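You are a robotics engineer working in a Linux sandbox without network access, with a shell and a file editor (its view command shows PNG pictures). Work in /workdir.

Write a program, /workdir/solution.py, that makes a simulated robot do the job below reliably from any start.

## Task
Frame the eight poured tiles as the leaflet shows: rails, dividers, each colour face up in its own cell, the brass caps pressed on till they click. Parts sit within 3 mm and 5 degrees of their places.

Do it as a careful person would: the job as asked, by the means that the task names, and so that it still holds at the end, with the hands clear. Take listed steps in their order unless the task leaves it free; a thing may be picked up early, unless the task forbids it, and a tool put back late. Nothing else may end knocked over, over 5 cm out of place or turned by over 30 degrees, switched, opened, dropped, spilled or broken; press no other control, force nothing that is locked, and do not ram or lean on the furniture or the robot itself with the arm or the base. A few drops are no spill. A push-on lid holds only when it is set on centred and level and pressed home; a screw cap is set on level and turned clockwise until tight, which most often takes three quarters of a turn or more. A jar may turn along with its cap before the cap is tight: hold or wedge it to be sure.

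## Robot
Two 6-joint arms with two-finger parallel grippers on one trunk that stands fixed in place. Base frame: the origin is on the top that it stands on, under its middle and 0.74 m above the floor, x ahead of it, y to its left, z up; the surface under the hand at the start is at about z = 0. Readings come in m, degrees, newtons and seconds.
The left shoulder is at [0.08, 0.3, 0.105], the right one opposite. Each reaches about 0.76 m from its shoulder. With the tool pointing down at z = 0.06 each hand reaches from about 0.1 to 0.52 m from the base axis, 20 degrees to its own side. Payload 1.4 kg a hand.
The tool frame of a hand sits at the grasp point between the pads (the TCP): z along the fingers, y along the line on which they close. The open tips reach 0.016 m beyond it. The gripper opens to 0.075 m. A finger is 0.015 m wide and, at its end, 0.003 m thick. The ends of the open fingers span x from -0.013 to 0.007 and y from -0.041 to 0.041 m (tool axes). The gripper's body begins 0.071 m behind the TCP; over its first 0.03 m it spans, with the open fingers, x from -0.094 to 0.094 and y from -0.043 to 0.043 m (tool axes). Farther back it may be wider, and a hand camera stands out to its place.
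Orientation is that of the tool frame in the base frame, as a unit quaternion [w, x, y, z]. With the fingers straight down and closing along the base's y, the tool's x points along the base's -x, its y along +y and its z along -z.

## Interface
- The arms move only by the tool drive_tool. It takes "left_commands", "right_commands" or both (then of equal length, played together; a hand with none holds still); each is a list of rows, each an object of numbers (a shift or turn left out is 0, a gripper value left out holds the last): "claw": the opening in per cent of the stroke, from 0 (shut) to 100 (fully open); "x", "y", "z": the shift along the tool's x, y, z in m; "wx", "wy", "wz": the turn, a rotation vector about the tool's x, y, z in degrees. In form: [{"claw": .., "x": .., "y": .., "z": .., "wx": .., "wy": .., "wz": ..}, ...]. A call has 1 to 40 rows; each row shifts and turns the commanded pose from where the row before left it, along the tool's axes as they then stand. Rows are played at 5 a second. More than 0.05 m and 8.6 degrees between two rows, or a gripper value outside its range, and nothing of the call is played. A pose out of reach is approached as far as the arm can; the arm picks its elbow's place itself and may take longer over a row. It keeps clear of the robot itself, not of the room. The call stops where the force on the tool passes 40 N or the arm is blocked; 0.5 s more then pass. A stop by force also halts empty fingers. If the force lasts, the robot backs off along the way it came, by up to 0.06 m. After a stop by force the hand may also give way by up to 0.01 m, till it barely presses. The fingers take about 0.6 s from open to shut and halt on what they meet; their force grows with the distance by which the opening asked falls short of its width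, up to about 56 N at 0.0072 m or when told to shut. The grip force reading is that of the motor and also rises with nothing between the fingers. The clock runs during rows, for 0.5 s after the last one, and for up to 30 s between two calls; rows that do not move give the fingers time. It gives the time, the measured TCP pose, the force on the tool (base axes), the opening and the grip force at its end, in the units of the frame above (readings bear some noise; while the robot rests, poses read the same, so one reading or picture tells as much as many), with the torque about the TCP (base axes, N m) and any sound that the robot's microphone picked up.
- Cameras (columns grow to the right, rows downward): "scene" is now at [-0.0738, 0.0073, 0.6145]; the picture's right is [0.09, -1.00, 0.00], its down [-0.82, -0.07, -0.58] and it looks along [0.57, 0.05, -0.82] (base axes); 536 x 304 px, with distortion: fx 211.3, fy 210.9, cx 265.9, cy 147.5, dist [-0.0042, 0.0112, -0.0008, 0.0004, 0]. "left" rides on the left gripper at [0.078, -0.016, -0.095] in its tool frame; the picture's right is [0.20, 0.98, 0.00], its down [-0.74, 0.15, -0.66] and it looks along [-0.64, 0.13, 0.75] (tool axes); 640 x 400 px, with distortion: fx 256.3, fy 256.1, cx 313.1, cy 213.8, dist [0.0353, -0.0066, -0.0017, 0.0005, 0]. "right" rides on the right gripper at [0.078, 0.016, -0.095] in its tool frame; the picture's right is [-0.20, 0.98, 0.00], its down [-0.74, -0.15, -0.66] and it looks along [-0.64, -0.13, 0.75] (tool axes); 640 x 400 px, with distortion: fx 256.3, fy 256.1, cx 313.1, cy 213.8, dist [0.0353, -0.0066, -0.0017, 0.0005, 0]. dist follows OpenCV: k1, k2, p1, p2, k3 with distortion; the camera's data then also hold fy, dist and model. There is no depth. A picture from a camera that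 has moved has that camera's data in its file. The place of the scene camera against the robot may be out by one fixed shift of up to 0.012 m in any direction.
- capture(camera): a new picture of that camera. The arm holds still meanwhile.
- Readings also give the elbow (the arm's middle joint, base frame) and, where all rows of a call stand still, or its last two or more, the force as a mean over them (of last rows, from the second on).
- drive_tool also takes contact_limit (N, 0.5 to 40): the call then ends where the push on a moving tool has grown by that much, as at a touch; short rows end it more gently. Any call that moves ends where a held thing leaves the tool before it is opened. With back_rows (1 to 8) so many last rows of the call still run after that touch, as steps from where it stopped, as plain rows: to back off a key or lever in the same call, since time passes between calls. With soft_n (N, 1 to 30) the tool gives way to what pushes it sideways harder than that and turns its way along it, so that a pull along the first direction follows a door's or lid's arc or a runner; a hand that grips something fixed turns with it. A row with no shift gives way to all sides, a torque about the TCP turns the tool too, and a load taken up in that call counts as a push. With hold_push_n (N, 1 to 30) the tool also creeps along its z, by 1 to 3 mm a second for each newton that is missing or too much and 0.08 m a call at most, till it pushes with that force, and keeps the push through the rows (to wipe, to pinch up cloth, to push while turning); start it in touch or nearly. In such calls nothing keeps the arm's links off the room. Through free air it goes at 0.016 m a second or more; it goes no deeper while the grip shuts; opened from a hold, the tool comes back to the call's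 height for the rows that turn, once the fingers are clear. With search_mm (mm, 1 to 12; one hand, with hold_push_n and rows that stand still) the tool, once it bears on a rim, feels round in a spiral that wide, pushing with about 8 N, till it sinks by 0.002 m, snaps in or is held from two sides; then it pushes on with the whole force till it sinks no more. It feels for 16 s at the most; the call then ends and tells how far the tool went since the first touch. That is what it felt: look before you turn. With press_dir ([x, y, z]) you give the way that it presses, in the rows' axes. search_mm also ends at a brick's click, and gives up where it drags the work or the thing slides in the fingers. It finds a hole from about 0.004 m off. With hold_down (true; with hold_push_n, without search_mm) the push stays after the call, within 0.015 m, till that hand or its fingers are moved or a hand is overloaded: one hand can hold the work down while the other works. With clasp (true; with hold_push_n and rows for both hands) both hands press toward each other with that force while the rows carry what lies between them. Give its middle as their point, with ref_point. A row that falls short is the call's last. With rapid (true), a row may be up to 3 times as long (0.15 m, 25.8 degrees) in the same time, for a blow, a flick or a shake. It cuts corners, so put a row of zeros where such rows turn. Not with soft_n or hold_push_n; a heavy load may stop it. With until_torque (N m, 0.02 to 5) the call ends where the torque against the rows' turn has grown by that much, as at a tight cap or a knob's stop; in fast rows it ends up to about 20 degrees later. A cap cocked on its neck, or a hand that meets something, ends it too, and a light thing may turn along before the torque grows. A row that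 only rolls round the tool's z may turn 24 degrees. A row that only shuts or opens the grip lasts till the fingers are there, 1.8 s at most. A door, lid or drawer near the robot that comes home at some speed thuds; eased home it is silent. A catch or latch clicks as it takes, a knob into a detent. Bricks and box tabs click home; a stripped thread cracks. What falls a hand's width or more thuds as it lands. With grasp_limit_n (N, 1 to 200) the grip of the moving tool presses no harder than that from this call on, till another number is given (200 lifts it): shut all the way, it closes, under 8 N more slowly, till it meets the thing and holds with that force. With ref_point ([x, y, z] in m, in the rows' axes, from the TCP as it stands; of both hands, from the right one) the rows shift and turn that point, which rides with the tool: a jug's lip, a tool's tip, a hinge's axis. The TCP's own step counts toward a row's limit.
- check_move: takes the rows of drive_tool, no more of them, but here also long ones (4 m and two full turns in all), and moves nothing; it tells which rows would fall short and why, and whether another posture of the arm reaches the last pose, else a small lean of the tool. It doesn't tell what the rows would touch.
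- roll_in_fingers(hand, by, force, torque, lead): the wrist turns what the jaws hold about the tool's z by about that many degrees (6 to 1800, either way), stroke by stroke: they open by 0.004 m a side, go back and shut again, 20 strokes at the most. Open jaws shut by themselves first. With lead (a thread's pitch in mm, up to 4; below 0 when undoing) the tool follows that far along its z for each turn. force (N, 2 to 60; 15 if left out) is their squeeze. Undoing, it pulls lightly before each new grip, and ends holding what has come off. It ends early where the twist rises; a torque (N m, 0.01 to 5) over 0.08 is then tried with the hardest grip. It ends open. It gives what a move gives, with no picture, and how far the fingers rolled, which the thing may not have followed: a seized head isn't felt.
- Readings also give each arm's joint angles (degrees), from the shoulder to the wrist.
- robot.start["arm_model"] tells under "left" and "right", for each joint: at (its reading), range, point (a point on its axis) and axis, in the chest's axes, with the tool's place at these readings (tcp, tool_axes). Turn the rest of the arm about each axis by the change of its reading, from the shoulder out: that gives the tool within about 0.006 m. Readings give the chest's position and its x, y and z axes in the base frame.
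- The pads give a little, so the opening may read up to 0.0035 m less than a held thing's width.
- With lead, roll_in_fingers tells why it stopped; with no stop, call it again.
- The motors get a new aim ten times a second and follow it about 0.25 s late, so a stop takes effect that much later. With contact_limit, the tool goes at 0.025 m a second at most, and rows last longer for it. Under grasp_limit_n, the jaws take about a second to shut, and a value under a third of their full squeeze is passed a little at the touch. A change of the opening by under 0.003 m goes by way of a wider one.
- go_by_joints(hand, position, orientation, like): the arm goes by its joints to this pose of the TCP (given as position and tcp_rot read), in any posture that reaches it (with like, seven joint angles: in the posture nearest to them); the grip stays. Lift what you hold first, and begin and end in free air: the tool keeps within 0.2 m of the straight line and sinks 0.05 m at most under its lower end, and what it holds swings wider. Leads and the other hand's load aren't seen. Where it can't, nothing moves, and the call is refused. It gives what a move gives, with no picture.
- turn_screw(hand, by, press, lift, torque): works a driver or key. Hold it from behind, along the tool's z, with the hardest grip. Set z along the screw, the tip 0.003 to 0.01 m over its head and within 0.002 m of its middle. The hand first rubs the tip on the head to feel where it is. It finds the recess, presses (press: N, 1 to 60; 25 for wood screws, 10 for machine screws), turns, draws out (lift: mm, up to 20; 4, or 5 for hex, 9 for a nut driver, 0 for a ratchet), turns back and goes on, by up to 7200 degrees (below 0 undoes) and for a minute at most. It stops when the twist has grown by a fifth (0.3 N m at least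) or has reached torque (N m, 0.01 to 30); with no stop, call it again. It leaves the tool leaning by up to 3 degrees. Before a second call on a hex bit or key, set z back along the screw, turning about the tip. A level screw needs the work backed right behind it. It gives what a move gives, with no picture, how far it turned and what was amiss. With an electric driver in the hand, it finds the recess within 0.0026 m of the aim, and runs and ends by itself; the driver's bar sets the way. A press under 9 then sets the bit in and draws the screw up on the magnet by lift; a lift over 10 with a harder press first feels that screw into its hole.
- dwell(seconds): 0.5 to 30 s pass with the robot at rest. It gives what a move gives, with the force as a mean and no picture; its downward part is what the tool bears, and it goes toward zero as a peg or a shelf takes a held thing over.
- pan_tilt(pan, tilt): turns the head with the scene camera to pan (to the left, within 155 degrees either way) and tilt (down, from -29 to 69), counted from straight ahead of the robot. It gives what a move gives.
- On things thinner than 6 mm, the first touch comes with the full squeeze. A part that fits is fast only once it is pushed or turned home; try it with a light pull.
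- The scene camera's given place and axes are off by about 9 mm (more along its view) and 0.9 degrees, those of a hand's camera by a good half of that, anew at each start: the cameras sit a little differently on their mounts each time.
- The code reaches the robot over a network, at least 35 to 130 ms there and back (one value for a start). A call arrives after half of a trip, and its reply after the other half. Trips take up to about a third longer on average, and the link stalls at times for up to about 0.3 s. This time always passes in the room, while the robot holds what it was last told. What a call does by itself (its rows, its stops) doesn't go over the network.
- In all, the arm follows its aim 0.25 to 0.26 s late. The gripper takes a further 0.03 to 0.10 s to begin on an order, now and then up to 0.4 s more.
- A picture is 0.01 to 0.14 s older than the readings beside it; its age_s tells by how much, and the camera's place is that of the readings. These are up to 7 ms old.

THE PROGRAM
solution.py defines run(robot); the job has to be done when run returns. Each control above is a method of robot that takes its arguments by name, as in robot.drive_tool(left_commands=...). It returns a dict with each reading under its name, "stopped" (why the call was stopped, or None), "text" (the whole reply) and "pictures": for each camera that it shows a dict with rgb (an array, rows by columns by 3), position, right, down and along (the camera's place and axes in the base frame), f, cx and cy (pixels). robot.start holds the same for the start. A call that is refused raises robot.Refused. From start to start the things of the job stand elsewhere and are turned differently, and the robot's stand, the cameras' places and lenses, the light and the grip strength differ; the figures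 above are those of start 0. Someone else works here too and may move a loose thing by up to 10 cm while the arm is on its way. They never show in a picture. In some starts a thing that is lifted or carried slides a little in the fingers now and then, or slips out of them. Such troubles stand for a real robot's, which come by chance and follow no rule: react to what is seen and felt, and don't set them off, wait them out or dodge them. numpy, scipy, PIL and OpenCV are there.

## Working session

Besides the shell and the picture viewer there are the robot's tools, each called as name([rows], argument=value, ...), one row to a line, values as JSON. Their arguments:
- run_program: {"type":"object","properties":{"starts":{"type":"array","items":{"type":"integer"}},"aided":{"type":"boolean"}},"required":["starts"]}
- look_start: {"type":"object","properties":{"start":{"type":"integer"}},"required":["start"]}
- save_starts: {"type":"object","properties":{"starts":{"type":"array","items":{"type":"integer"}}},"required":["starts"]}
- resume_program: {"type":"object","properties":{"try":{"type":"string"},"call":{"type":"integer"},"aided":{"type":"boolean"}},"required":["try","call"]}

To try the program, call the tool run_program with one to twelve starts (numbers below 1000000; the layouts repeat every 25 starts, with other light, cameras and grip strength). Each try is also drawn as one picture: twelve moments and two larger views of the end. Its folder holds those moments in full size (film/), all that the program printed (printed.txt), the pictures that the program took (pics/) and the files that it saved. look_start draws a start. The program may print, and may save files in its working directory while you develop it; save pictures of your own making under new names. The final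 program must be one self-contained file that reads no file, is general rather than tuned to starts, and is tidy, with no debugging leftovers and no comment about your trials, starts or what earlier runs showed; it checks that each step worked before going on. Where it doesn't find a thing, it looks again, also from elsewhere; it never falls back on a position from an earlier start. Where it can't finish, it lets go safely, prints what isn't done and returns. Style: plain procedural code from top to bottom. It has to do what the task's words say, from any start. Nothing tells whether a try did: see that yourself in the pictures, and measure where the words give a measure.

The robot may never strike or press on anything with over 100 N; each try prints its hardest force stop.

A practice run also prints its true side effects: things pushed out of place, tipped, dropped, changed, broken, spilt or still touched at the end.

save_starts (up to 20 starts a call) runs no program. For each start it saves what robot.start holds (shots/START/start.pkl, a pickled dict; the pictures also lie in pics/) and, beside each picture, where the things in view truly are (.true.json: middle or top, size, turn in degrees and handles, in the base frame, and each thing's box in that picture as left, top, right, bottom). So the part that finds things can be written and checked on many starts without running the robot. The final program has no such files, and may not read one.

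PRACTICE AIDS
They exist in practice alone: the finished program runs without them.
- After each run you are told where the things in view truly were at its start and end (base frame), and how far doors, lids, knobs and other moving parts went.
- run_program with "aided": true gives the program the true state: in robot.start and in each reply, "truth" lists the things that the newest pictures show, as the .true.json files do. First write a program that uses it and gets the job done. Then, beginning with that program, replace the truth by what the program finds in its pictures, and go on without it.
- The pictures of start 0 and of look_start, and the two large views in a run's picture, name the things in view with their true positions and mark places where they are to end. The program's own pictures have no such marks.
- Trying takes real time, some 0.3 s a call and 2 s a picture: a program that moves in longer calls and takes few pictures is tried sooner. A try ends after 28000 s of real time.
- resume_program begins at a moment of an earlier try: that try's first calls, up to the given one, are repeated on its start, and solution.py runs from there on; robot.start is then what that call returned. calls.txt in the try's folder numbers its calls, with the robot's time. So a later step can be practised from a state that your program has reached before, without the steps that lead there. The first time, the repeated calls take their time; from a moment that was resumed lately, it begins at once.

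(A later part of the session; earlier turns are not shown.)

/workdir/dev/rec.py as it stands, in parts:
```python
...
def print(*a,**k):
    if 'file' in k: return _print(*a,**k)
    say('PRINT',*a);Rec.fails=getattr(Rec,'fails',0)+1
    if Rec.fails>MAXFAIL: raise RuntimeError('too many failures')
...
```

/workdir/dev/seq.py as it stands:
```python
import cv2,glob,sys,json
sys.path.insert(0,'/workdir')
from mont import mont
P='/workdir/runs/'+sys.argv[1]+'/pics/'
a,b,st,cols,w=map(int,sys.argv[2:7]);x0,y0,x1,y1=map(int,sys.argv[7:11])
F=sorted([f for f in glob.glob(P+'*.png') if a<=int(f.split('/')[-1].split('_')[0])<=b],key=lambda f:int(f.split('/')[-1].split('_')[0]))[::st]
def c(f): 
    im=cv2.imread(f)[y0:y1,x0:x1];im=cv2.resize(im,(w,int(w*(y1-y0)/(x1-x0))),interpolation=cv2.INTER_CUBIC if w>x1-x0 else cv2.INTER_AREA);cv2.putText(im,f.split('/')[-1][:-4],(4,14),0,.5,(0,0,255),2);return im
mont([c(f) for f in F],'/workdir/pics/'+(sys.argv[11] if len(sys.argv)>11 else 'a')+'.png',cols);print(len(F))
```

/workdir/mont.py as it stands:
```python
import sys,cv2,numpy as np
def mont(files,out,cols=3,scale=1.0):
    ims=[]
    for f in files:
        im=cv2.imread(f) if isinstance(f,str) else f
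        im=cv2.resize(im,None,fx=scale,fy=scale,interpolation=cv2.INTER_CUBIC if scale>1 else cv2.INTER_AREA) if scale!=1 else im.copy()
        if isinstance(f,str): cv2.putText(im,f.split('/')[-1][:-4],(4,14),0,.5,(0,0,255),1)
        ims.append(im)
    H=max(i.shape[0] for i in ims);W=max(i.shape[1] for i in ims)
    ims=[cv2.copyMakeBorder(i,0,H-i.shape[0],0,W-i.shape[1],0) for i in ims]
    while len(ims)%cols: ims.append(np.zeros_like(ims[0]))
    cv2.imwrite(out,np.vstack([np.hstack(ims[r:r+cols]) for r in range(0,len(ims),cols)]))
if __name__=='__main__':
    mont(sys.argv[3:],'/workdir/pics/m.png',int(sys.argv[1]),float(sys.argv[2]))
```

View /workdir/pics/a.png

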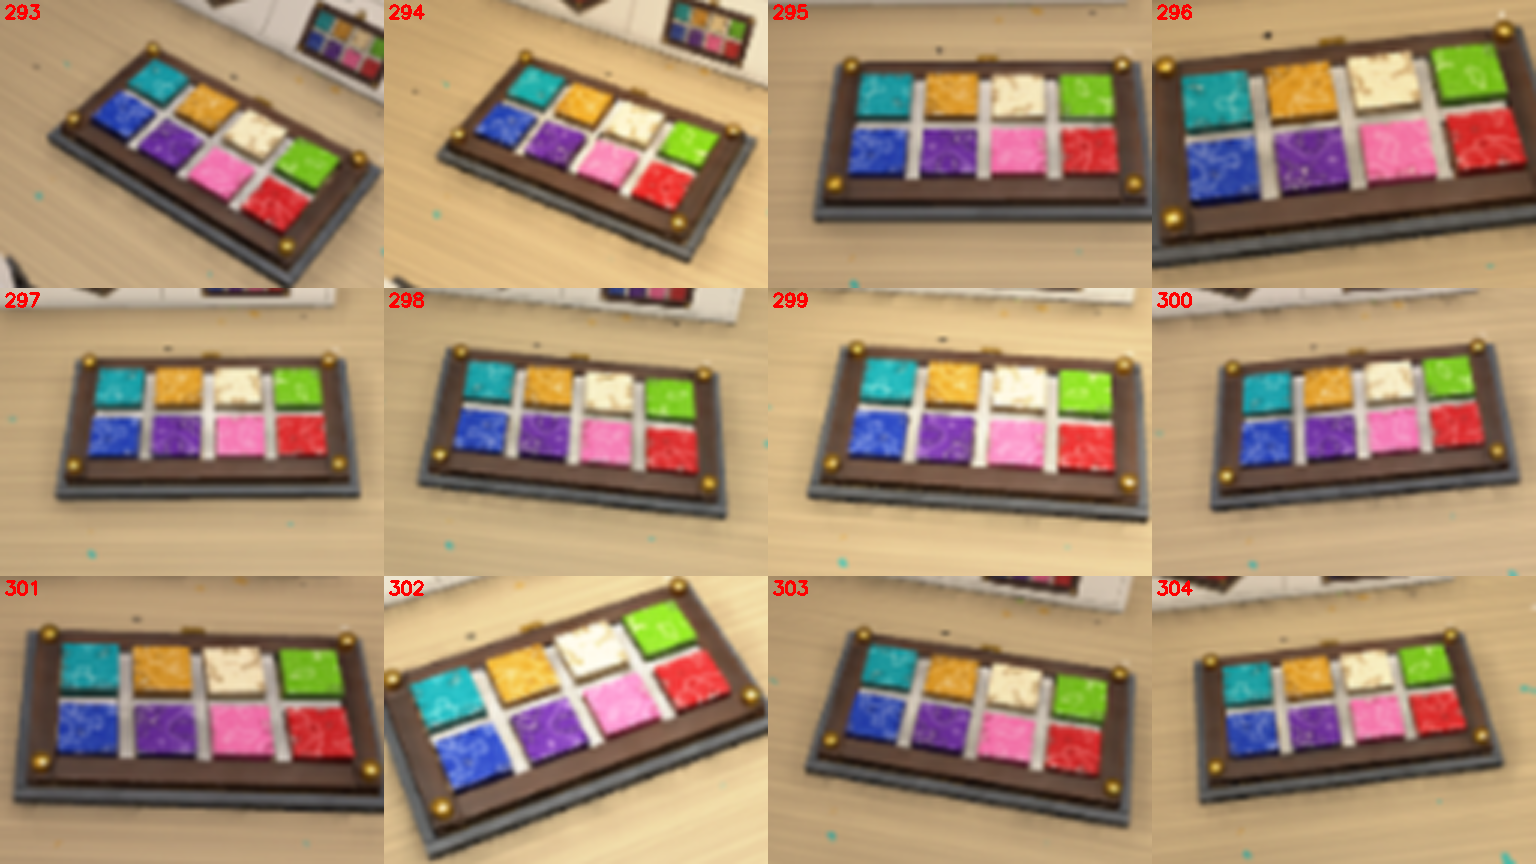

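```bash
cd /workdir; python3 - <<'E'
import pickle,glob,collections
tot=0
for f in sorted(glob.glob('/workdir/runs/0[34]*/raw.pkl')):
    F=open(f,'rb');shut={'left':False,'right':False};hits=[]
    while True:
        try: n,name,k,r,aim,c3,c5=pickle.load(F)
        except Exception: break
        for h in shut:
            R=k.get(h+'_commands')
            if not R: continue
            if 'claw' in R[0]: shut[h]=R[0]['claw']==0
            o=r[h+'_opening']*1000
            if shut[h]:
                tot+=1
                if any(w<o<w+2.0 for w in (12,16,22,50)): hits.append((n,round(o,1),c5))
    if hits: print(f[14:27],len(hits),hits[:6])
print(tot)
E
```

```text
033_start163/ 9 [(91, 13.9, 'carry'), (93, 13.9, 'put_down'), (95, 13.9, 'glide'), (96, 13.9, 'glide'), (109, 13.8, 'carry'), (110, 13.7, 'carry')]
034_start213/ 5 [(303, 13.9, 'carry'), (304, 13.9, 'carry'), (306, 13.9, 'put_down'), (308, 13.9, 'glide'), (309, 13.9, 'glide')]
034_start216/ 5 [(374, 51.1, 'carry'), (375, 51.1, 'carry'), (377, 50.9, 'put_down'), (379, 50.9, 'glide'), (380, 50.9, 'glide')]
039_start272/ 1 [(74, 22.1, 'glide')]
039_start274/ 6 [(517, 50.5, 'carry'), (518, 50.5, 'carry'), (520, 50.5, 'recover'), (521, 50.5, 'put_down'), (523, 50.5, 'glide'), (524, 50.2, 'glide')]
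039_start280/ 6 [(517, 50.5, 'carry'), (518, 50.5, 'carry'), (520, 50.9, 'recover'), (521, 50.9, 'put_down'), (523, 50.9, 'glide'), (524, 50.9, 'glide')]
040_start287/ 5 [(489, 51.0, 'carry'), (490, 51.0, 'carry'), (492, 51.0, 'put_down'), (494, 51.0, 'glide'), (495, 51.0, 'glide')]
040_start291/ 5 [(391, 51.0, 'carry'), (392, 51.0, 'carry'), (394, 51.0, 'put_down'), (396, 51.0, 'glide'), (397, 51.0, 'glide')]
7512
```

run_program(starts=[305,306,307,308,309,310,311,312,313,314,315,316])

```text
start 305: the program ran to its end; ended at 1097 s after 835 calls; force stops 0; side effects: none; picture: runs/042_start305/film.png
truly, at the start (base frame, m): long frame rail middle [0.507, -0.095, 0.006], turned -90.0 degrees; short frame rail middle [0.283, -0.272, 0.006], turned -13.0 degrees; long frame rail middle [0.165, -0.082, 0.006], turned -113.0 degrees; short frame rail middle [0.298, -0.329, 0.006], turned 0.0 degrees; long divider middle [0.174, -0.43, 0.005], turned 14.0 degrees; short divider middle [0.375, -0.432, 0.005], turned 174.0 degrees; short divider middle [0.439, -0.316, 0.005], turned -56.0 degrees; short divider middle [0.621, -0.382, 0.005], turned 84.0 degrees; teal poured tile middle [0.372, 0.211, 0.01], turned 27.0 degrees; gold poured tile middle [0.334, 0.126, 0.01], turned 109.0 degrees; cream poured tile middle [0.639, 0.264, 0.01], turned -170.0 degrees; green poured tile middle [0.374, 0.336, 0.01], turned 104.0 degrees; blue poured tile middle [0.278, 0.318, 0.01], turned 94.0 degrees; purple poured tile middle [0.463, 0.119, 0.01], turned -87.0 degrees; pink poured tile middle [0.195, 0.143, 0.01], turned -93.0 degrees; red poured tile middle [0.221, 0.226, 0.01], turned 133.0 degrees
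truly, at the end (base frame, m): long frame rail middle [0.432, -0.075, 0.019], turned -90.0 degrees; short frame rail middle [0.363, -0.209, 0.019], turned 0.0 degrees; long frame rail middle [0.294, -0.076, 0.019], turned -90.0 degrees; short frame rail middle [0.363, 0.058, 0.019], turned 0.0 degrees; long divider middle [0.362, -0.075, 0.018], turned 90.0 degrees; short divider middle [0.362, -0.139, 0.018], turned -180.0 degrees; short divider middle [0.362, -0.011, 0.018], turned -1.0 degrees; short divider middle [0.362, -0.075, 0.018], turned -180.0 degrees; teal poured tile middle [0.394, 0.021, 0.023], turned -1.0 degrees; gold poured tile middle [0.393, -0.043, 0.023], turned 179.0 degrees; cream poured tile middle [0.394, -0.107, 0.023], turned 0.0 degrees; green poured tile middle [0.394, -0.172, 0.023], turned -1.0 degrees; blue poured tile middle [0.33, 0.02, 0.023], turned -179.0 degrees; purple poured tile middle [0.33, -0.043, 0.023], turned 0.0 degrees; pink poured tile middle [0.33, -0.108, 0.023], turned 0.0 degrees; red poured tile middle [0.33, -0.172, 0.023], turned 0.0 degrees
Trying again: the long divider has shifted
Trying again: the teal is not where it was
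Trying again: the cream slipped out

start 306: the program ran to its end; ended at 741 s after 543 calls; force stops 0; side effects: none; picture: runs/042_start306/film.png
truly, at the start (base frame, m): long frame rail middle [0.505, 0.047, 0.006], turned -90.0 degrees; short frame rail middle [0.284, -0.172, 0.006], turned -176.0 degrees; long frame rail middle [0.174, 0.034, 0.006], turned 109.0 degrees; short frame rail middle [0.292, -0.242, 0.006], turned 2.0 degrees; long divider middle [0.343, -0.285, 0.005], turned 0.0 degrees; short divider middle [0.253, -0.351, 0.005], turned 160.0 degrees; short divider middle [0.45, -0.205, 0.005], turned -77.0 degrees; short divider middle [0.615, -0.259, 0.005], turned -36.0 degrees; gold poured tile middle [0.435, 0.322, 0.01], turned 84.0 degrees; cream poured tile middle [0.515, 0.452, 0.01], turned 4.0 degrees; green poured tile middle [0.174, 0.245, 0.01], turned -152.0 degrees; blue poured tile middle [0.229, 0.333, 0.01], turned -80.0 degrees; purple poured tile middle [0.439, 0.237, 0.01], turned -73.0 degrees; pink poured tile middle [0.433, 0.434, 0.01], turned 68.0 degrees; red poured tile middle [0.349, 0.263, 0.01], turned -178.0 degrees; corner cap middle [0.518, -0.271, 0.007], turned 80.0 degrees
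truly, at the end (base frame, m): long frame rail middle [0.294, 0.024, 0.019], turned -90.0 degrees; short frame rail middle [0.364, 0.157, 0.019], turned 180.0 degrees; long frame rail middle [0.433, 0.024, 0.019], turned 90.0 degrees; short frame rail middle [0.364, -0.109, 0.019], turned 0.0 degrees; long divider middle [0.364, 0.024, 0.018], turned 89.0 degrees; short divider middle [0.364, 0.025, 0.018], turned 180.0 degrees; short divider middle [0.365, 0.088, 0.018], turned 0.0 degrees; short divider middle [0.363, -0.04, 0.018], turned -1.0 degrees; teal poured tile middle [0.397, 0.121, 0.023], turned -90.0 degrees; gold poured tile middle [0.397, 0.057, 0.023], turned -180.0 degrees; cream poured tile middle [0.397, -0.008, 0.023], turned -1.0 degrees; green poured tile middle [0.396, -0.072, 0.023], turned -179.0 degrees; blue poured tile middle [0.332, 0.12, 0.023], turned 0.0 degrees; purple poured tile middle [0.33, 0.057, 0.023], turned 0.0 degrees; pink poured tile middle [0.331, -0.007, 0.023], turned 90.0 degrees; red poured tile middle [0.331, -0.072, 0.023], turned -90.0 degrees
Trying again: the green does not sit right

start 307: the program ran to its end; ended at 814 s after 641 calls; force stops 0; side effects: none; picture: runs/042_start307/film.png
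truly, at the start (base frame, m): long frame rail middle [0.512, 0.105, 0.006], turned -90.0 degrees; short frame rail middle [0.1, -0.054, 0.006], turned 97.0 degrees; long frame rail middle [0.244, 0.053, 0.006], turned -94.0 degrees; short frame rail middle [0.265, -0.179, 0.006], turned 6.0 degrees; long divider middle [0.284, -0.263, 0.005], turned -2.0 degrees; short divider middle [0.62, -0.156, 0.005], turned 74.0 degrees; short divider middle [0.445, -0.161, 0.005], turned -92.0 degrees; short divider middle [0.532, -0.13, 0.005], turned -145.0 degrees; teal poured tile middle [0.555, 0.45, 0.01], turned -121.0 degrees; gold poured tile middle [0.109, 0.1, 0.01], turned 87.0 degrees; cream poured tile middle [0.496, 0.365, 0.01], turned -33.0 degrees; green poured tile middle [0.318, 0.302, 0.01], turned 171.0 degrees; blue poured tile middle [0.275, 0.445, 0.01], turned 156.0 degrees; purple poured tile middle [0.397, 0.393, 0.01], turned 166.0 degrees; pink poured tile middle [0.222, 0.295, 0.01], turned -147.0 degrees; red poured tile middle [0.391, 0.303, 0.01], turned -92.0 degrees
truly, at the end (base frame, m): long frame rail middle [0.293, 0.076, 0.019], turned -90.0 degrees; short frame rail middle [0.363, 0.209, 0.019], turned 180.0 degrees; long frame rail middle [0.432, 0.076, 0.019], turned -90.0 degrees; short frame rail middle [0.363, -0.057, 0.019], turned 0.0 degrees; long divider middle [0.363, 0.076, 0.018], turned 89.0 degrees; short divider middle [0.362, 0.076, 0.018], turned 0.0 degrees; short divider middle [0.362, 0.012, 0.018], turned 180.0 degrees; short divider middle [0.363, 0.141, 0.018], turned 179.0 degrees; teal poured tile middle [0.395, 0.172, 0.023], turned 179.0 degrees; gold poured tile middle [0.395, 0.109, 0.023], turned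 -90.0 degrees; cream poured tile middle [0.394, 0.044, 0.023], turned 0.0 degrees; green poured tile middle [0.394, -0.02, 0.023], turned -90.0 degrees; blue poured tile middle [0.33, 0.173, 0.023], turned 180.0 degrees; purple poured tile middle [0.331, 0.107, 0.023], turned 179.0 degrees; pink poured tile middle [0.329, 0.043, 0.023], turned -90.0 degrees; red poured tile middle [0.33, -0.021, 0.023], turned 0.0 degrees

start 308: the program ran to its end; ended at 848 s after 630 calls; force stops 0; side effects: none; picture: runs/042_start308/film.png
truly, at the start (base frame, m): long frame rail middle [0.51, 0.025, 0.006], turned -90.0 degrees; short frame rail middle [0.116, 0.108, 0.006], turned -88.0 degrees; long frame rail middle [0.214, -0.012, 0.006], turned -89.0 degrees; short frame rail middle [0.284, -0.24, 0.006], turned 9.0 degrees; long divider middle [0.369, -0.326, 0.005], turned -6.0 degrees; short divider middle [0.655, -0.222, 0.005], turned 148.0 degrees; short divider middle [0.113, -0.143, 0.005], turned 160.0 degrees; short divider middle [0.672, -0.338, 0.005], turned -161.0 degrees; teal poured tile middle [0.43, 0.386, 0.01], turned 70.0 degrees; gold poured tile middle [0.607, 0.368, 0.01], turned -6.0 degrees; cream poured tile middle [0.389, 0.24, 0.01], turned -12.0 degrees; green poured tile middle [0.231, 0.181, 0.01], turned -104.0 degrees; blue poured tile middle [0.291, 0.409, 0.01], turned 157.0 degrees; purple poured tile middle [0.488, 0.254, 0.01], turned -76.0 degrees; pink poured tile middle [0.04, 0.143, 0.01], turned 115.0 degrees; red poured tile middle [0.273, 0.263, 0.01], turned -120.0 degrees
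truly, at the end (base frame, m): long frame rail middle [0.294, 0.025, 0.019], turned -90.0 degrees; short frame rail middle [0.363, 0.158, 0.019], turned 0.0 degrees; long frame rail middle [0.433, 0.025, 0.019], turned -90.0 degrees; short frame rail middle [0.363, -0.109, 0.019], turned 0.0 degrees; long divider middle [0.363, 0.026, 0.018], turned 89.0 degrees; short divider middle [0.362, -0.038, 0.018], turned -179.0 degrees; short divider middle [0.364, 0.09, 0.018], turned 0.0 degrees; short divider middle [0.364, 0.026, 0.018], turned -179.0 degrees; teal poured tile middle [0.397, 0.121, 0.023], turned 0.0 degrees; gold poured tile middle [0.396, 0.058, 0.023], turned 1.0 degrees; cream poured tile middle [0.396, -0.007, 0.023], turned 91.0 degrees; green poured tile middle [0.394, -0.071, 0.023], turned 0.0 degrees; blue poured tile middle [0.332, 0.122, 0.023], turned -180.0 degrees; purple poured tile middle [0.33, 0.057, 0.023], turned 0.0 degrees; pink poured tile middle [0.331, -0.007, 0.023], turned -90.0 degrees; red poured tile middle [0.33, -0.072, 0.023], turned 180.0 degrees

start 309: the program ran to its end; ended at 712 s after 568 calls; force stops 0; side effects: none; picture: runs/042_start309/film.png
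truly, at the start (base frame, m): long frame rail middle [0.509, 0.01, 0.006], turned -92.0 degrees; short frame rail middle [0.287, -0.158, 0.006], turned -10.0 degrees; long frame rail middle [0.236, 0.035, 0.006], turned -83.0 degrees; short frame rail middle [0.296, -0.22, 0.006], turned 5.0 degrees; long divider middle [0.358, -0.276, 0.005], turned 6.0 degrees; short divider middle [0.564, -0.313, 0.005], turned -175.0 degrees; short divider middle [0.376, -0.324, 0.005], turned -173.0 degrees; short divider middle [0.602, -0.224, 0.005], turned -123.0 degrees; teal poured tile middle [0.439, 0.309, 0.01], turned -3.0 degrees; gold poured tile middle [0.118, -0.032, 0.01], turned 141.0 degrees; cream poured tile middle [0.463, 0.223, 0.01], turned 4.0 degrees; green poured tile middle [0.352, 0.314, 0.01], turned 108.0 degrees; blue poured tile middle [0.155, 0.213, 0.01], turned -87.0 degrees; purple poured tile middle [0.475, 0.451, 0.01], turned -104.0 degrees; pink poured tile middle [0.264, 0.239, 0.01], turned -102.0 degrees; red poured tile middle [0.541, 0.341, 0.01], turned -163.0 degrees
truly, at the end (base frame, m): long frame rail middle [0.294, 0.025, 0.019], turned -90.0 degrees; short frame rail middle [0.363, 0.159, 0.019], turned 0.0 degrees; long frame rail middle [0.433, 0.026, 0.019], turned -90.0 degrees; short frame rail middle [0.363, -0.108, 0.019], turned 0.0 degrees; long divider middle [0.363, 0.027, 0.018], turned 90.0 degrees; short divider middle [0.363, 0.091, 0.018], turned -179.0 degrees; short divider middle [0.363, 0.027, 0.018], turned -179.0 degrees; short divider middle [0.363, -0.037, 0.018], turned -180.0 degrees; teal poured tile middle [0.394, 0.123, 0.023], turned 1.0 degrees; gold poured tile middle [0.395, 0.058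, 0.023], turned -90.0 degrees; cream poured tile middle [0.395, -0.006, 0.023], turned 90.0 degrees; green poured tile middle [0.396, -0.071, 0.023], turned 90.0 degrees; blue poured tile middle [0.33, 0.122, 0.023], turned 1.0 degrees; purple poured tile middle [0.33, 0.057, 0.023], turned -90.0 degrees; pink poured tile middle [0.332, -0.006, 0.023], turned -1.0 degrees; red poured tile middle [0.33, -0.071, 0.023], turned -90.0 degrees
Trying again: the fingers did not get down around the blue

start 310: the program ran to its end; ended at 1108 s after 799 calls; force stops 0; side effects: none; picture: runs/042_start310/film.png
truly, at the start (base frame, m): long frame rail middle [0.501, -0.066, 0.006], turned -90.0 degrees; short frame rail middle [0.133, -0.174, 0.006], turned -70.0 degrees; long frame rail middle [0.237, -0.121, 0.006], turned -92.0 degrees; short frame rail middle [0.273, -0.31, 0.006], turned 171.0 degrees; long divider middle [0.239, -0.408, 0.005], turned 20.0 degrees; short divider middle [0.402, -0.323, 0.005], turned -90.0 degrees; short divider middle [0.519, -0.283, 0.005], turned -164.0 degrees; short divider middle [0.592, -0.421, 0.005], turned -65.0 degrees; teal poured tile middle [0.317, 0.341, 0.01], turned 47.0 degrees; gold poured tile middle [0.445, 0.301, 0.01], turned -171.0 degrees; cream poured tile middle [0.584, 0.283, 0.01], turned 101.0 degrees; green poured tile middle [0.166, -0.012, 0.01], turned 118.0 degrees; blue poured tile middle [0.381, 0.181, 0.01], turned -171.0 degrees; purple poured tile middle [0.276, 0.148, 0.01], turned 109.0 degrees; pink poured tile middle [0.071, 0.097, 0.01], turned 36.0 degrees; red poured tile middle [0.219, 0.274, 0.01], turned -12.0 degrees
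truly, at the end (base frame, m): long frame rail middle [0.293, -0.075, 0.019], turned -90.0 degrees; short frame rail middle [0.363, 0.059, 0.019], turned 0.0 degrees; long frame rail middle [0.432, -0.075, 0.019], turned -90.0 degrees; short frame rail middle [0.363, -0.209, 0.019], turned 180.0 degrees; long divider middle [0.362, -0.075, 0.018], turned 91.0 degrees; short divider middle [0.361, -0.011, 0.018], turned 0.0 degrees; short divider middle [0.363, -0.138, 0.018], turned 0.0 degrees; short divider middle [0.362, -0.074, 0.018], turned 0.0 degrees; teal poured tile middle [0.394, 0.022, 0.023], turned -1.0 degrees; gold poured tile middle [0.394, -0.043, 0.023], turned -90.0 degrees; cream poured tile middle [0.395, -0.105, 0.023], turned 90.0 degrees; green poured tile middle [0.395, -0.171, 0.023], turned -1.0 degrees; blue poured tile middle [0.329, 0.022, 0.023], turned -90.0 degrees; purple poured tile middle [0.329, -0.042, 0.023], turned 180.0 degrees; pink poured tile middle [0.329, -0.106, 0.023], turned -180.0 degrees; red poured tile middle [0.33, -0.171, 0.023], turned 179.0 degrees
Trying again: the short rail does not sit right
Trying again: the short divider has turned in the fingers
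Trying again: the long divider has shifted

start 311: the program ran to its end; ended at 922 s after 693 calls; force stops 0; side effects: none; picture: runs/042_start311/film.png
truly, at the start (base frame, m): long frame rail middle [0.511, -0.201, 0.006], turned -92.0 degrees; short frame rail middle [0.248, -0.35, 0.006], turned 178.0 degrees; long frame rail middle [0.228, -0.13, 0.006], turned -84.0 degrees; short frame rail middle [0.289, -0.422, 0.006], turned -157.0 degrees; long divider middle [0.31, -0.508, 0.005], turned -1.0 degrees; short divider middle [0.33, -0.547, 0.005], turned -177.0 degrees; short divider middle [0.464, -0.422, 0.005], turned -98.0 degrees; short divider middle [0.624, -0.358, 0.005], turned -11.0 degrees; teal poured tile middle [0.158, 0.002, 0.01], turned -102.0 degrees; gold poured tile middle [0.339, 0.259, 0.01], turned -15.0 degrees; cream poured tile middle [0.536, 0.154, 0.01], turned -164.0 degrees; green poured tile middle [0.092, 0.121, 0.01], turned -142.0 degrees; blue poured tile middle [0.437, 0.243, 0.01], turned -49.0 degrees; purple poured tile middle [0.454, 0.112, 0.01], turned -156.0 degrees; pink poured tile middle [0.214, 0.096, 0.01], turned 67.0 degrees; red poured tile middle [0.332, 0.118, 0.01], turned -117.0 degrees
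truly, at the end (base frame, m): long frame rail middle [0.294, -0.176, 0.019], turned -90.0 degrees; short frame rail middle [0.364, -0.309, 0.019], turned -180.0 degrees; long frame rail middle [0.433, -0.175, 0.019], turned -90.0 degrees; short frame rail middle [0.363, -0.042, 0.019], turned -180.0 degrees; long divider middle [0.364, -0.176, 0.018], turned 91.0 degrees; short divider middle [0.364, -0.176, 0.018], turned -180.0 degrees; short divider middle [0.363, -0.112, 0.018], turned 0.0 degrees; short divider middle [0.364, -0.24, 0.018], turned 0.0 degrees; teal poured tile middle [0.394, -0.078, 0.023], turned -89.0 degrees; gold poured tile middle [0.395, -0.144, 0.023], turned 1.0 degrees; cream poured tile middle [0.396, -0.208, 0.023], turned 0.0 degrees; green poured tile middle [0.397, -0.272, 0.023], turned 90.0 degrees; blue poured tile middle [0.33, -0.08, 0.023], turned 0.0 degrees; purple poured tile middle [0.331, -0.145, 0.023], turned -180.0 degrees; pink poured tile middle [0.331, -0.208, 0.023], turned 91.0 degrees; red poured tile middle [0.333, -0.272, 0.023], turned 180.0 degrees
Trying again: the cap is not under the fingers
Trying again: the long divider has shifted

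start 312: the program ran to its end; ended at 1027 s after 764 calls; force stops 0; side effects: none; picture: runs/042_start312/film.png
truly, at the start (base frame, m): long frame rail middle [0.512, 0.019, 0.006], turned -91.0 degrees; short frame rail middle [0.664, -0.242, 0.006], turned -76.0 degrees; long frame rail middle [0.241, 0.048, 0.006], turned -96.0 degrees; short frame rail middle [0.194, -0.203, 0.006], turned -77.0 degrees; long divider middle [0.389, -0.351, 0.005], turned 4.0 degrees; short divider middle [0.341, -0.248, 0.005], turned 68.0 degrees; short divider middle [0.467, -0.216, 0.005], turned -92.0 degrees; short divider middle [0.413, -0.228, 0.005], turned -93.0 degrees; teal poured tile middle [0.068, 0.098, 0.01], turned -7.0 degrees; gold poured tile middle [0.162, 0.296, 0.01], turned -140.0 degrees; cream poured tile middle [0.417, 0.379, 0.01], turned 115.0 degrees; green poured tile middle [0.284, 0.269, 0.01], turned -34.0 degrees; blue poured tile middle [0.154, -0.016, 0.01], turned -60.0 degrees; purple poured tile middle [0.519, 0.363, 0.01], turned -29.0 degrees; pink poured tile middle [0.246, 0.397, 0.01], turned 9.0 degrees; red poured tile middle [0.407, 0.247, 0.01], turned -139.0 degrees
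truly, at the end (base frame, m): long frame rail middle [0.294, 0.024, 0.019], turned -90.0 degrees; short frame rail middle [0.364, -0.109, 0.019], turned 0.0 degrees; long frame rail middle [0.433, 0.024, 0.019], turned -90.0 degrees; short frame rail middle [0.364, 0.157, 0.019], turned 0.0 degrees; long divider middle [0.364, 0.025, 0.018], turned -90.0 degrees; short divider middle [0.364, 0.026, 0.018], turned 0.0 degrees; short divider middle [0.364, 0.089, 0.018], turned 180.0 degrees; short divider middle [0.364, -0.039, 0.018], turned -1.0 degrees; teal poured tile middle [0.395, 0.121, 0.023], turned -90.0 degrees; gold poured tile middle [0.395, 0.057, 0.023], turned -180.0 degrees; cream poured tile middle [0.397, -0.008, 0.023], turned 180.0 degrees; green poured tile middle [0.396, -0.073, 0.023], turned -90.0 degrees; blue poured tile middle [0.33, 0.121, 0.023], turned 89.0 degrees; purple poured tile middle [0.33, 0.058, 0.023], turned 0.0 degrees; pink poured tile middle [0.332, -0.008, 0.023], turned 90.0 degrees; red poured tile middle [0.331, -0.07, 0.023], turned -90.0 degrees
Trying again: the right arm stopped: stopped in row 7 (right hand): the held thing left the tool; the commanded pose is now the measured one
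Trying again: the short rail is not where it was
Trying again: the long divider has shifted

start 313: the program ran to its end; ended at 920 s after 669 calls; force stops 0; side effects: none; picture: runs/042_start313/film.png
truly, at the start (base frame, m): long frame rail middle [0.503, -0.179, 0.006], turned -89.0 degrees; short frame rail middle [0.274, -0.362, 0.006], turned 8.0 degrees; long frame rail middle [0.243, -0.143, 0.006], turned -85.0 degrees; short frame rail middle [0.283, -0.415, 0.006], turned 1.0 degrees; long divider middle [0.187, -0.483, 0.005], turned -16.0 degrees; short divider middle [0.426, -0.436, 0.005], turned -104.0 degrees; short divider middle [0.521, -0.493, 0.005], turned 159.0 degrees; short divider middle [0.63, -0.497, 0.005], turned -108.0 degrees; teal poured tile middle [0.116, 0.092, 0.01], turned 152.0 degrees; gold poured tile middle [0.226, 0.256, 0.01], turned 102.0 degrees; cream poured tile middle [0.459, 0.115, 0.01], turned 34.0 degrees; green poured tile middle [0.121, -0.04, 0.01], turned 77.0 degrees; blue poured tile middle [0.362, 0.23, 0.01], turned 102.0 degrees; purple poured tile middle [0.489, 0.214, 0.01], turned 120.0 degrees; pink poured tile middle [0.28, 0.092, 0.01], turned 81.0 degrees; red poured tile middle [0.358, 0.121, 0.01], turned 125.0 degrees
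truly, at the end (base frame, m): long frame rail middle [0.293, -0.176, 0.019], turned -90.0 degrees; short frame rail middle [0.363, -0.308, 0.019], turned 0.0 degrees; long frame rail middle [0.432, -0.175, 0.019], turned -90.0 degrees; short frame rail middle [0.362, -0.042, 0.019], turned 0.0 degrees; long divider middle [0.362, -0.175, 0.018], turned 90.0 degrees; short divider middle [0.362, -0.11, 0.018], turned -1.0 degrees; short divider middle [0.362, -0.239, 0.018], turned 179.0 degrees; short divider middle [0.362, -0.174, 0.018], turned -1.0 degrees; teal poured tile middle [0.394, -0.08, 0.023], turned 89.0 degrees; gold poured tile middle [0.396, -0.143, 0.023], turned 0.0 degrees; cream poured tile middle [0.394, -0.208, 0.023], turned 0.0 degrees; green poured tile middle [0.393, -0.272, 0.023], turned -90.0 degrees; blue poured tile middle [0.329, -0.078, 0.023], turned 179.0 degrees; purple poured tile middle [0.33, -0.142, 0.023], turned 180.0 degrees; pink poured tile middle [0.33, -0.205, 0.023], turned 90.0 degrees; red poured tile middle [0.331, -0.271, 0.023], turned 90.0 degrees
Trying again: the right arm can't reach that far

start 314: the program ran to its end; ended at 929 s after 652 calls; force stops 0; side effects: none; picture: runs/042_start314/film.png
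truly, at the start (base frame, m): long frame rail middle [0.514, -0.001, 0.006], turned -88.0 degrees; short frame rail middle [0.3, -0.279, 0.006], turned -9.0 degrees; long frame rail middle [0.235, -0.089, 0.006], turned -86.0 degrees; short frame rail middle [0.244, -0.339, 0.006], turned 1.0 degrees; long divider middle [0.351, -0.426, 0.005], turned 14.0 degrees; short divider middle [0.415, -0.312, 0.005], turned -90.0 degrees; short divider middle [0.527, -0.294, 0.005], turned -92.0 degrees; short divider middle [0.63, -0.353, 0.005], turned 150.0 degrees; teal poured tile middle [0.346, 0.268, 0.01], turned 174.0 degrees; gold poured tile middle [0.238, 0.119, 0.01], turned -33.0 degrees; cream poured tile middle [0.562, 0.294, 0.01], turned 37.0 degrees; green poured tile middle [0.327, 0.179, 0.01], turned -29.0 degrees; blue poured tile middle [0.413, 0.168, 0.01], turned -145.0 degrees; purple poured tile middle [0.389, 0.361, 0.01], turned 90.0 degrees; pink poured tile middle [0.128, -0.009, 0.01], turned 105.0 degrees; red poured tile middle [0.123, 0.15, 0.01], turned -124.0 degrees
truly, at the end (base frame, m): long frame rail middle [0.294, -0.075, 0.019], turned -90.0 degrees; short frame rail middle [0.363, 0.059, 0.019], turned 0.0 degrees; long frame rail middle [0.433, -0.074, 0.019], turned -90.0 degrees; short frame rail middle [0.364, -0.208, 0.019], turned 0.0 degrees; long divider middle [0.363, -0.074, 0.018], turned 90.0 degrees; short divider middle [0.363, -0.01, 0.018], turned 0.0 degrees; short divider middle [0.364, -0.138, 0.018], turned 0.0 degrees; short divider middle [0.363, -0.074, 0.018], turned 180.0 degrees; teal poured tile middle [0.394, 0.021, 0.023], turned 180.0 degrees; gold poured tile middle [0.394, -0.042, 0.023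], turned 90.0 degrees; cream poured tile middle [0.395, -0.107, 0.023], turned -90.0 degrees; green poured tile middle [0.396, -0.171, 0.023], turned -90.0 degrees; blue poured tile middle [0.33, 0.022, 0.023], turned -89.0 degrees; purple poured tile middle [0.332, -0.041, 0.023], turned 90.0 degrees; pink poured tile middle [0.331, -0.106, 0.023], turned -90.0 degrees; red poured tile middle [0.332, -0.171, 0.023], turned 90.0 degrees
Trying again: the cream has turned in the fingers

start 315: the program ran to its end; ended at 947 s after 698 calls; force stops 0; side effects: none; picture: runs/042_start315/film.png
truly, at the start (base frame, m): long frame rail middle [0.498, -0.181, 0.006], turned -89.0 degrees; short frame rail middle [0.39, -0.535, 0.006], turned 7.0 degrees; long frame rail middle [0.208, -0.102, 0.006], turned -85.0 degrees; short frame rail middle [0.205, -0.365, 0.006], turned 7.0 degrees; long divider middle [0.293, -0.459, 0.005], turned 12.0 degrees; short divider middle [0.381, -0.382, 0.005], turned 172.0 degrees; short divider middle [0.472, -0.43, 0.005], turned -84.0 degrees; short divider middle [0.51, -0.433, 0.005], turned -88.0 degrees; teal poured tile middle [0.398, 0.079, 0.01], turned 28.0 degrees; gold poured tile middle [0.089, 0.061, 0.01], turned -144.0 degrees; cream poured tile middle [0.394, 0.184, 0.01], turned -25.0 degrees; green poured tile middle [0.295, 0.076, 0.01], turned -153.0 degrees; blue poured tile middle [0.615, 0.184, 0.01], turned 123.0 degrees; purple poured tile middle [0.485, 0.02, 0.01], turned -99.0 degrees; pink poured tile middle [0.31, 0.22, 0.01], turned 11.0 degrees; red poured tile middle [0.49, 0.15, 0.01], turned -78.0 degrees
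truly, at the end (base frame, m): long frame rail middle [0.294, -0.176, 0.019], turned -90.0 degrees; short frame rail middle [0.364, -0.309, 0.019], turned 0.0 degrees; long frame rail middle [0.433, -0.175, 0.019], turned -90.0 degrees; short frame rail middle [0.362, -0.042, 0.019], turned 0.0 degrees; long divider middle [0.363, -0.177, 0.018], turned 89.0 degrees; short divider middle [0.364, -0.112, 0.018], turned -180.0 degrees; short divider middle [0.363, -0.241, 0.018], turned 0.0 degrees; short divider middle [0.364, -0.176, 0.018], turned -1.0 degrees; teal poured tile middle [0.396, -0.08, 0.023], turned 91.0 degrees; gold poured tile middle [0.396, -0.143, 0.023], turned 1.0 degrees; cream poured tile middle [0.396, -0.208, 0.023], turned -90.0 degrees; green poured tile middle [0.395, -0.273, 0.023], turned -180.0 degrees; blue poured tile middle [0.331, -0.079, 0.023], turned -180.0 degrees; purple poured tile middle [0.332, -0.144, 0.023], turned -90.0 degrees; pink poured tile middle [0.331, -0.207, 0.023], turned -90.0 degrees; red poured tile middle [0.331, -0.273, 0.023], turned -90.0 degrees
Trying again: the pink is not where it was

start 316: the program ran to its end; ended at 1071 s after 787 calls; force stops 0; side effects: none; picture: runs/042_start316/film.png
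truly, at the start (base frame, m): long frame rail middle [0.45, 0.004, 0.006], turned -88.0 degrees; short frame rail middle [0.25, -0.149, 0.006], turned 2.0 degrees; long frame rail middle [0.116, -0.061, 0.006], turned 90.0 degrees; short frame rail middle [0.198, -0.235, 0.006], turned 2.0 degrees; long divider middle [0.31, -0.282, 0.005], turned 1.0 degrees; short divider middle [0.587, -0.314, 0.005], turned -165.0 degrees; short divider middle [0.536, -0.246, 0.005], turned 168.0 degrees; short divider middle [0.447, -0.312, 0.005], turned 178.0 degrees; teal poured tile middle [0.564, 0.374, 0.01], turned 132.0 degrees; cream poured tile middle [0.26, 0.402, 0.01], turned 124.0 degrees; green poured tile middle [0.121, 0.18, 0.01], turned -76.0 degrees; blue poured tile middle [0.391, 0.419, 0.01], turned 152.0 degrees; purple poured tile middle [0.421, 0.284, 0.01], turned 62.0 degrees; pink poured tile middle [0.216, 0.25, 0.01], turned 68.0 degrees; red poured tile middle [0.305, 0.25, 0.01], turned -125.0 degrees; corner cap middle [0.166, -0.026, 0.007], turned 102.0 degrees
truly, at the end (base frame, m): long frame rail middle [0.383, 0.024, 0.019], turned -90.0 degrees; short frame rail middle [0.314, 0.158, 0.019], turned 0.0 degrees; long frame rail middle [0.244, 0.025, 0.019], turned 90.0 degrees; short frame rail middle [0.314, -0.109, 0.019], turned 0.0 degrees; long divider middle [0.313, 0.026, 0.018], turned 91.0 degrees; short divider middle [0.313, 0.025, 0.018], turned -180.0 degrees; short divider middle [0.314, -0.038, 0.018], turned 180.0 degrees; short divider middle [0.314, 0.089, 0.022], turned 179.0 degrees; teal poured tile middle [0.346, 0.12, 0.023], turned 180.0 degrees; gold poured tile middle [0.345, 0.057, 0.023], turned -180.0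 degrees; cream poured tile middle [0.346, -0.007, 0.023], turned 180.0 degrees; green poured tile middle [0.347, -0.071, 0.023], turned -90.0 degrees; blue poured tile middle [0.28, 0.121, 0.023], turned 180.0 degrees; purple poured tile middle [0.28, 0.056, 0.023], turned 90.0 degrees; pink poured tile middle [0.28, -0.007, 0.023], turned 180.0 degrees; red poured tile middle [0.282, -0.069, 0.023], turned -90.0 degrees
Trying again: the fingers did not get down around the short rail
Trying again: the teal does not sit right
Trying again: the fingers did not get down around the gold
Trying again: the gold has turned in the fingers
```

```bash
cd /workdir; cp -r src dev/src_042; cp solution.py dev/built_042.py; python3 dev/seq.py 042_start316 380 820 3 7 220 130 0 530 280
```

```text
43
```

View /workdir/pics/a.png

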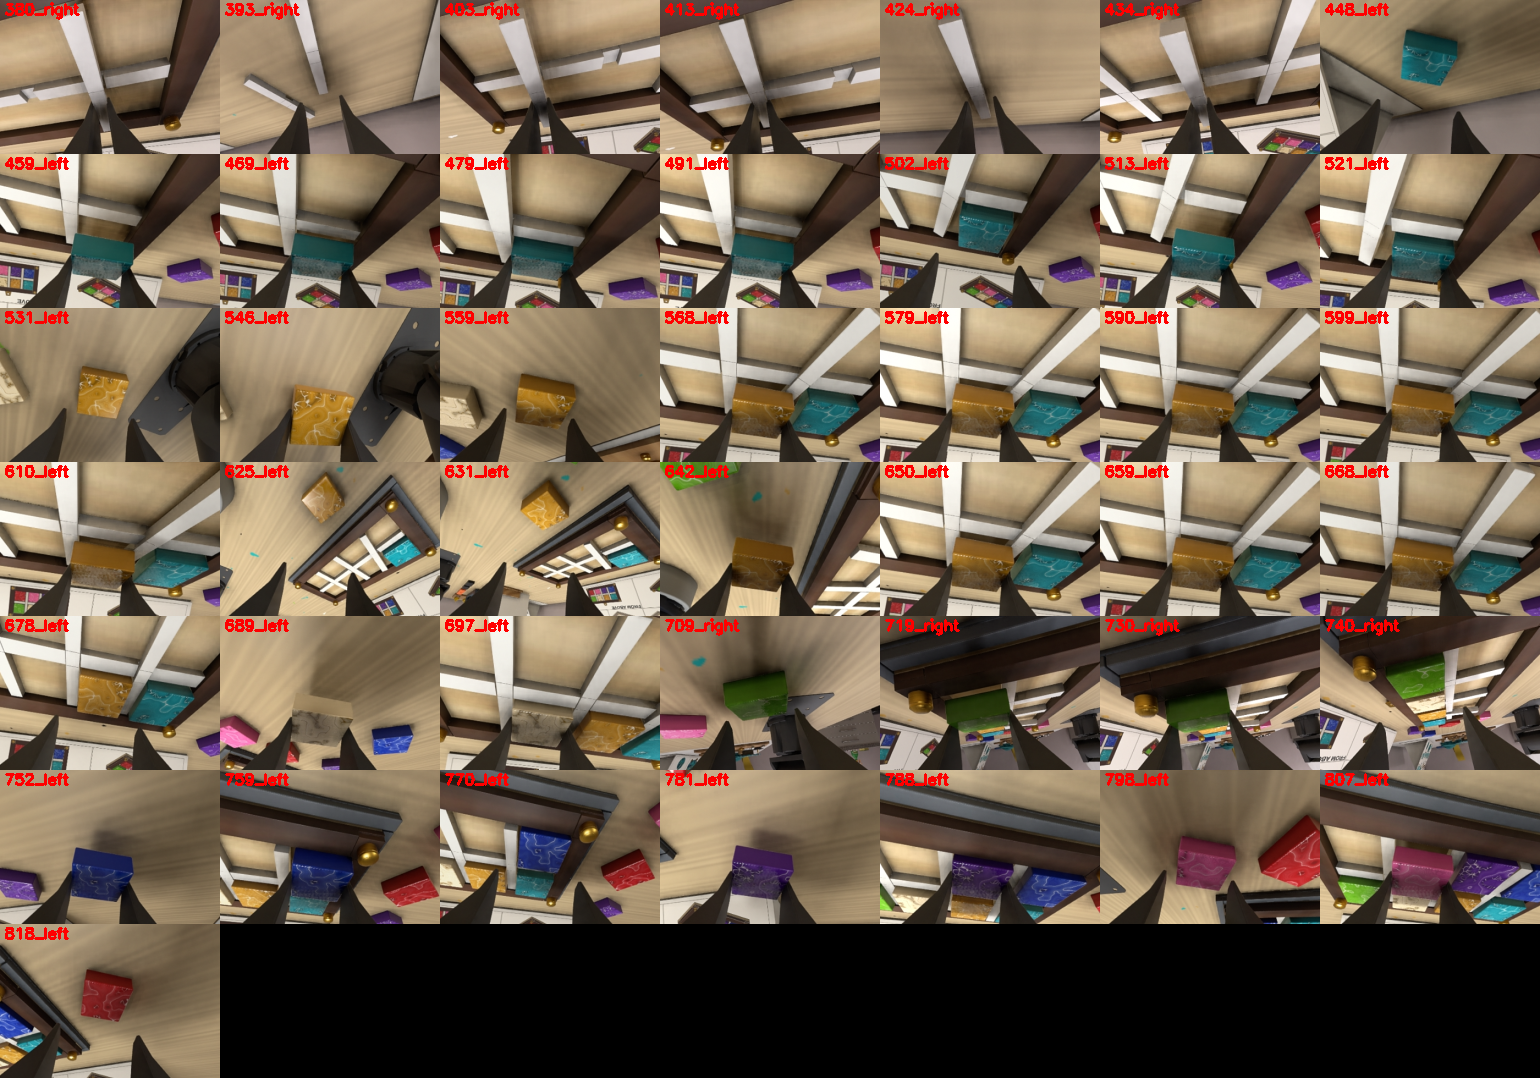

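```bash
cd /workdir; python3 dev/seq.py 042_start316 457 529 1 6 256 210 30 450 240 a;  python3 dev/seq.py 042_start316 668 697 3 2 760 230 0 530 220 b; python3 - <<'E'
import glob,json
for f in sorted(glob.glob('/workdir/runs/042_start316/pics/*.json')):
    n=int(f.split('/')[-1][:3])
    if 455<=n<=530: j=json.load(open(f));print(n,j['position'],j['along'])
E
```

```text
22
4
457 [0.4705, 0.4561, 0.1047] [0.718, -0.6062, -0.3419]
459 [0.2212, 0.1041, 0.1092] [0.9338, 0.1324, -0.3327]
463 [0.2213, 0.1055, 0.0952] [0.9369, 0.1342, -0.3228]
466 [0.2233, 0.1057, 0.0814] [0.9402, 0.135, -0.3127]
469 [0.2209, 0.1041, 0.0989] [0.9254, 0.1415, -0.3515]
473 [0.2201, 0.1055, 0.0832] [0.9345, 0.1399, -0.3274]
476 [0.2226, 0.1056, 0.1024] [0.9133, 0.1264, -0.3873]
479 [0.2252, 0.1055, 0.0906] [0.9157, 0.1248, -0.3819]
484 [0.2203, 0.1061, 0.0965] [0.9337, 0.1315, -0.333]
488 [0.2229, 0.1037, 0.0812] [0.9413, 0.131, -0.3112]
491 [0.2201, 0.1061, 0.0981] [0.9285, 0.1317, -0.3471]
494 [0.2201, 0.1063, 0.0833] [0.9357, 0.134, -0.3263]
498 [0.2273, 0.1059, 0.0882] [0.9181, 0.1286, -0.3748]
502 [0.2262, 0.1044, 0.1296] [0.9091, 0.119, -0.3991]
505 [0.2363, 0.1011, 0.1559] [0.8508, 0.1546, -0.5023]
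508 [0.2384, 0.1, 0.1174] [0.8552, 0.1499, -0.4962]
513 [0.2386, 0.1006, 0.1373] [0.8558, 0.1447, -0.4968]
516 [0.2376, 0.1062, 0.1304] [0.8556, 0.1412, -0.498]
518 [0.2384, 0.1074, 0.1196] [0.8616, 0.134, -0.4895]
521 [0.2385, 0.1073, 0.1039] [0.8582, 0.1335, -0.4957]
525 [0.2394, 0.1065, 0.1425] [0.8603, 0.1353, -0.4915]
528 [0.1853, 0.3006, 0.1711] [-0.3001, 0.6033, -0.7389]
```

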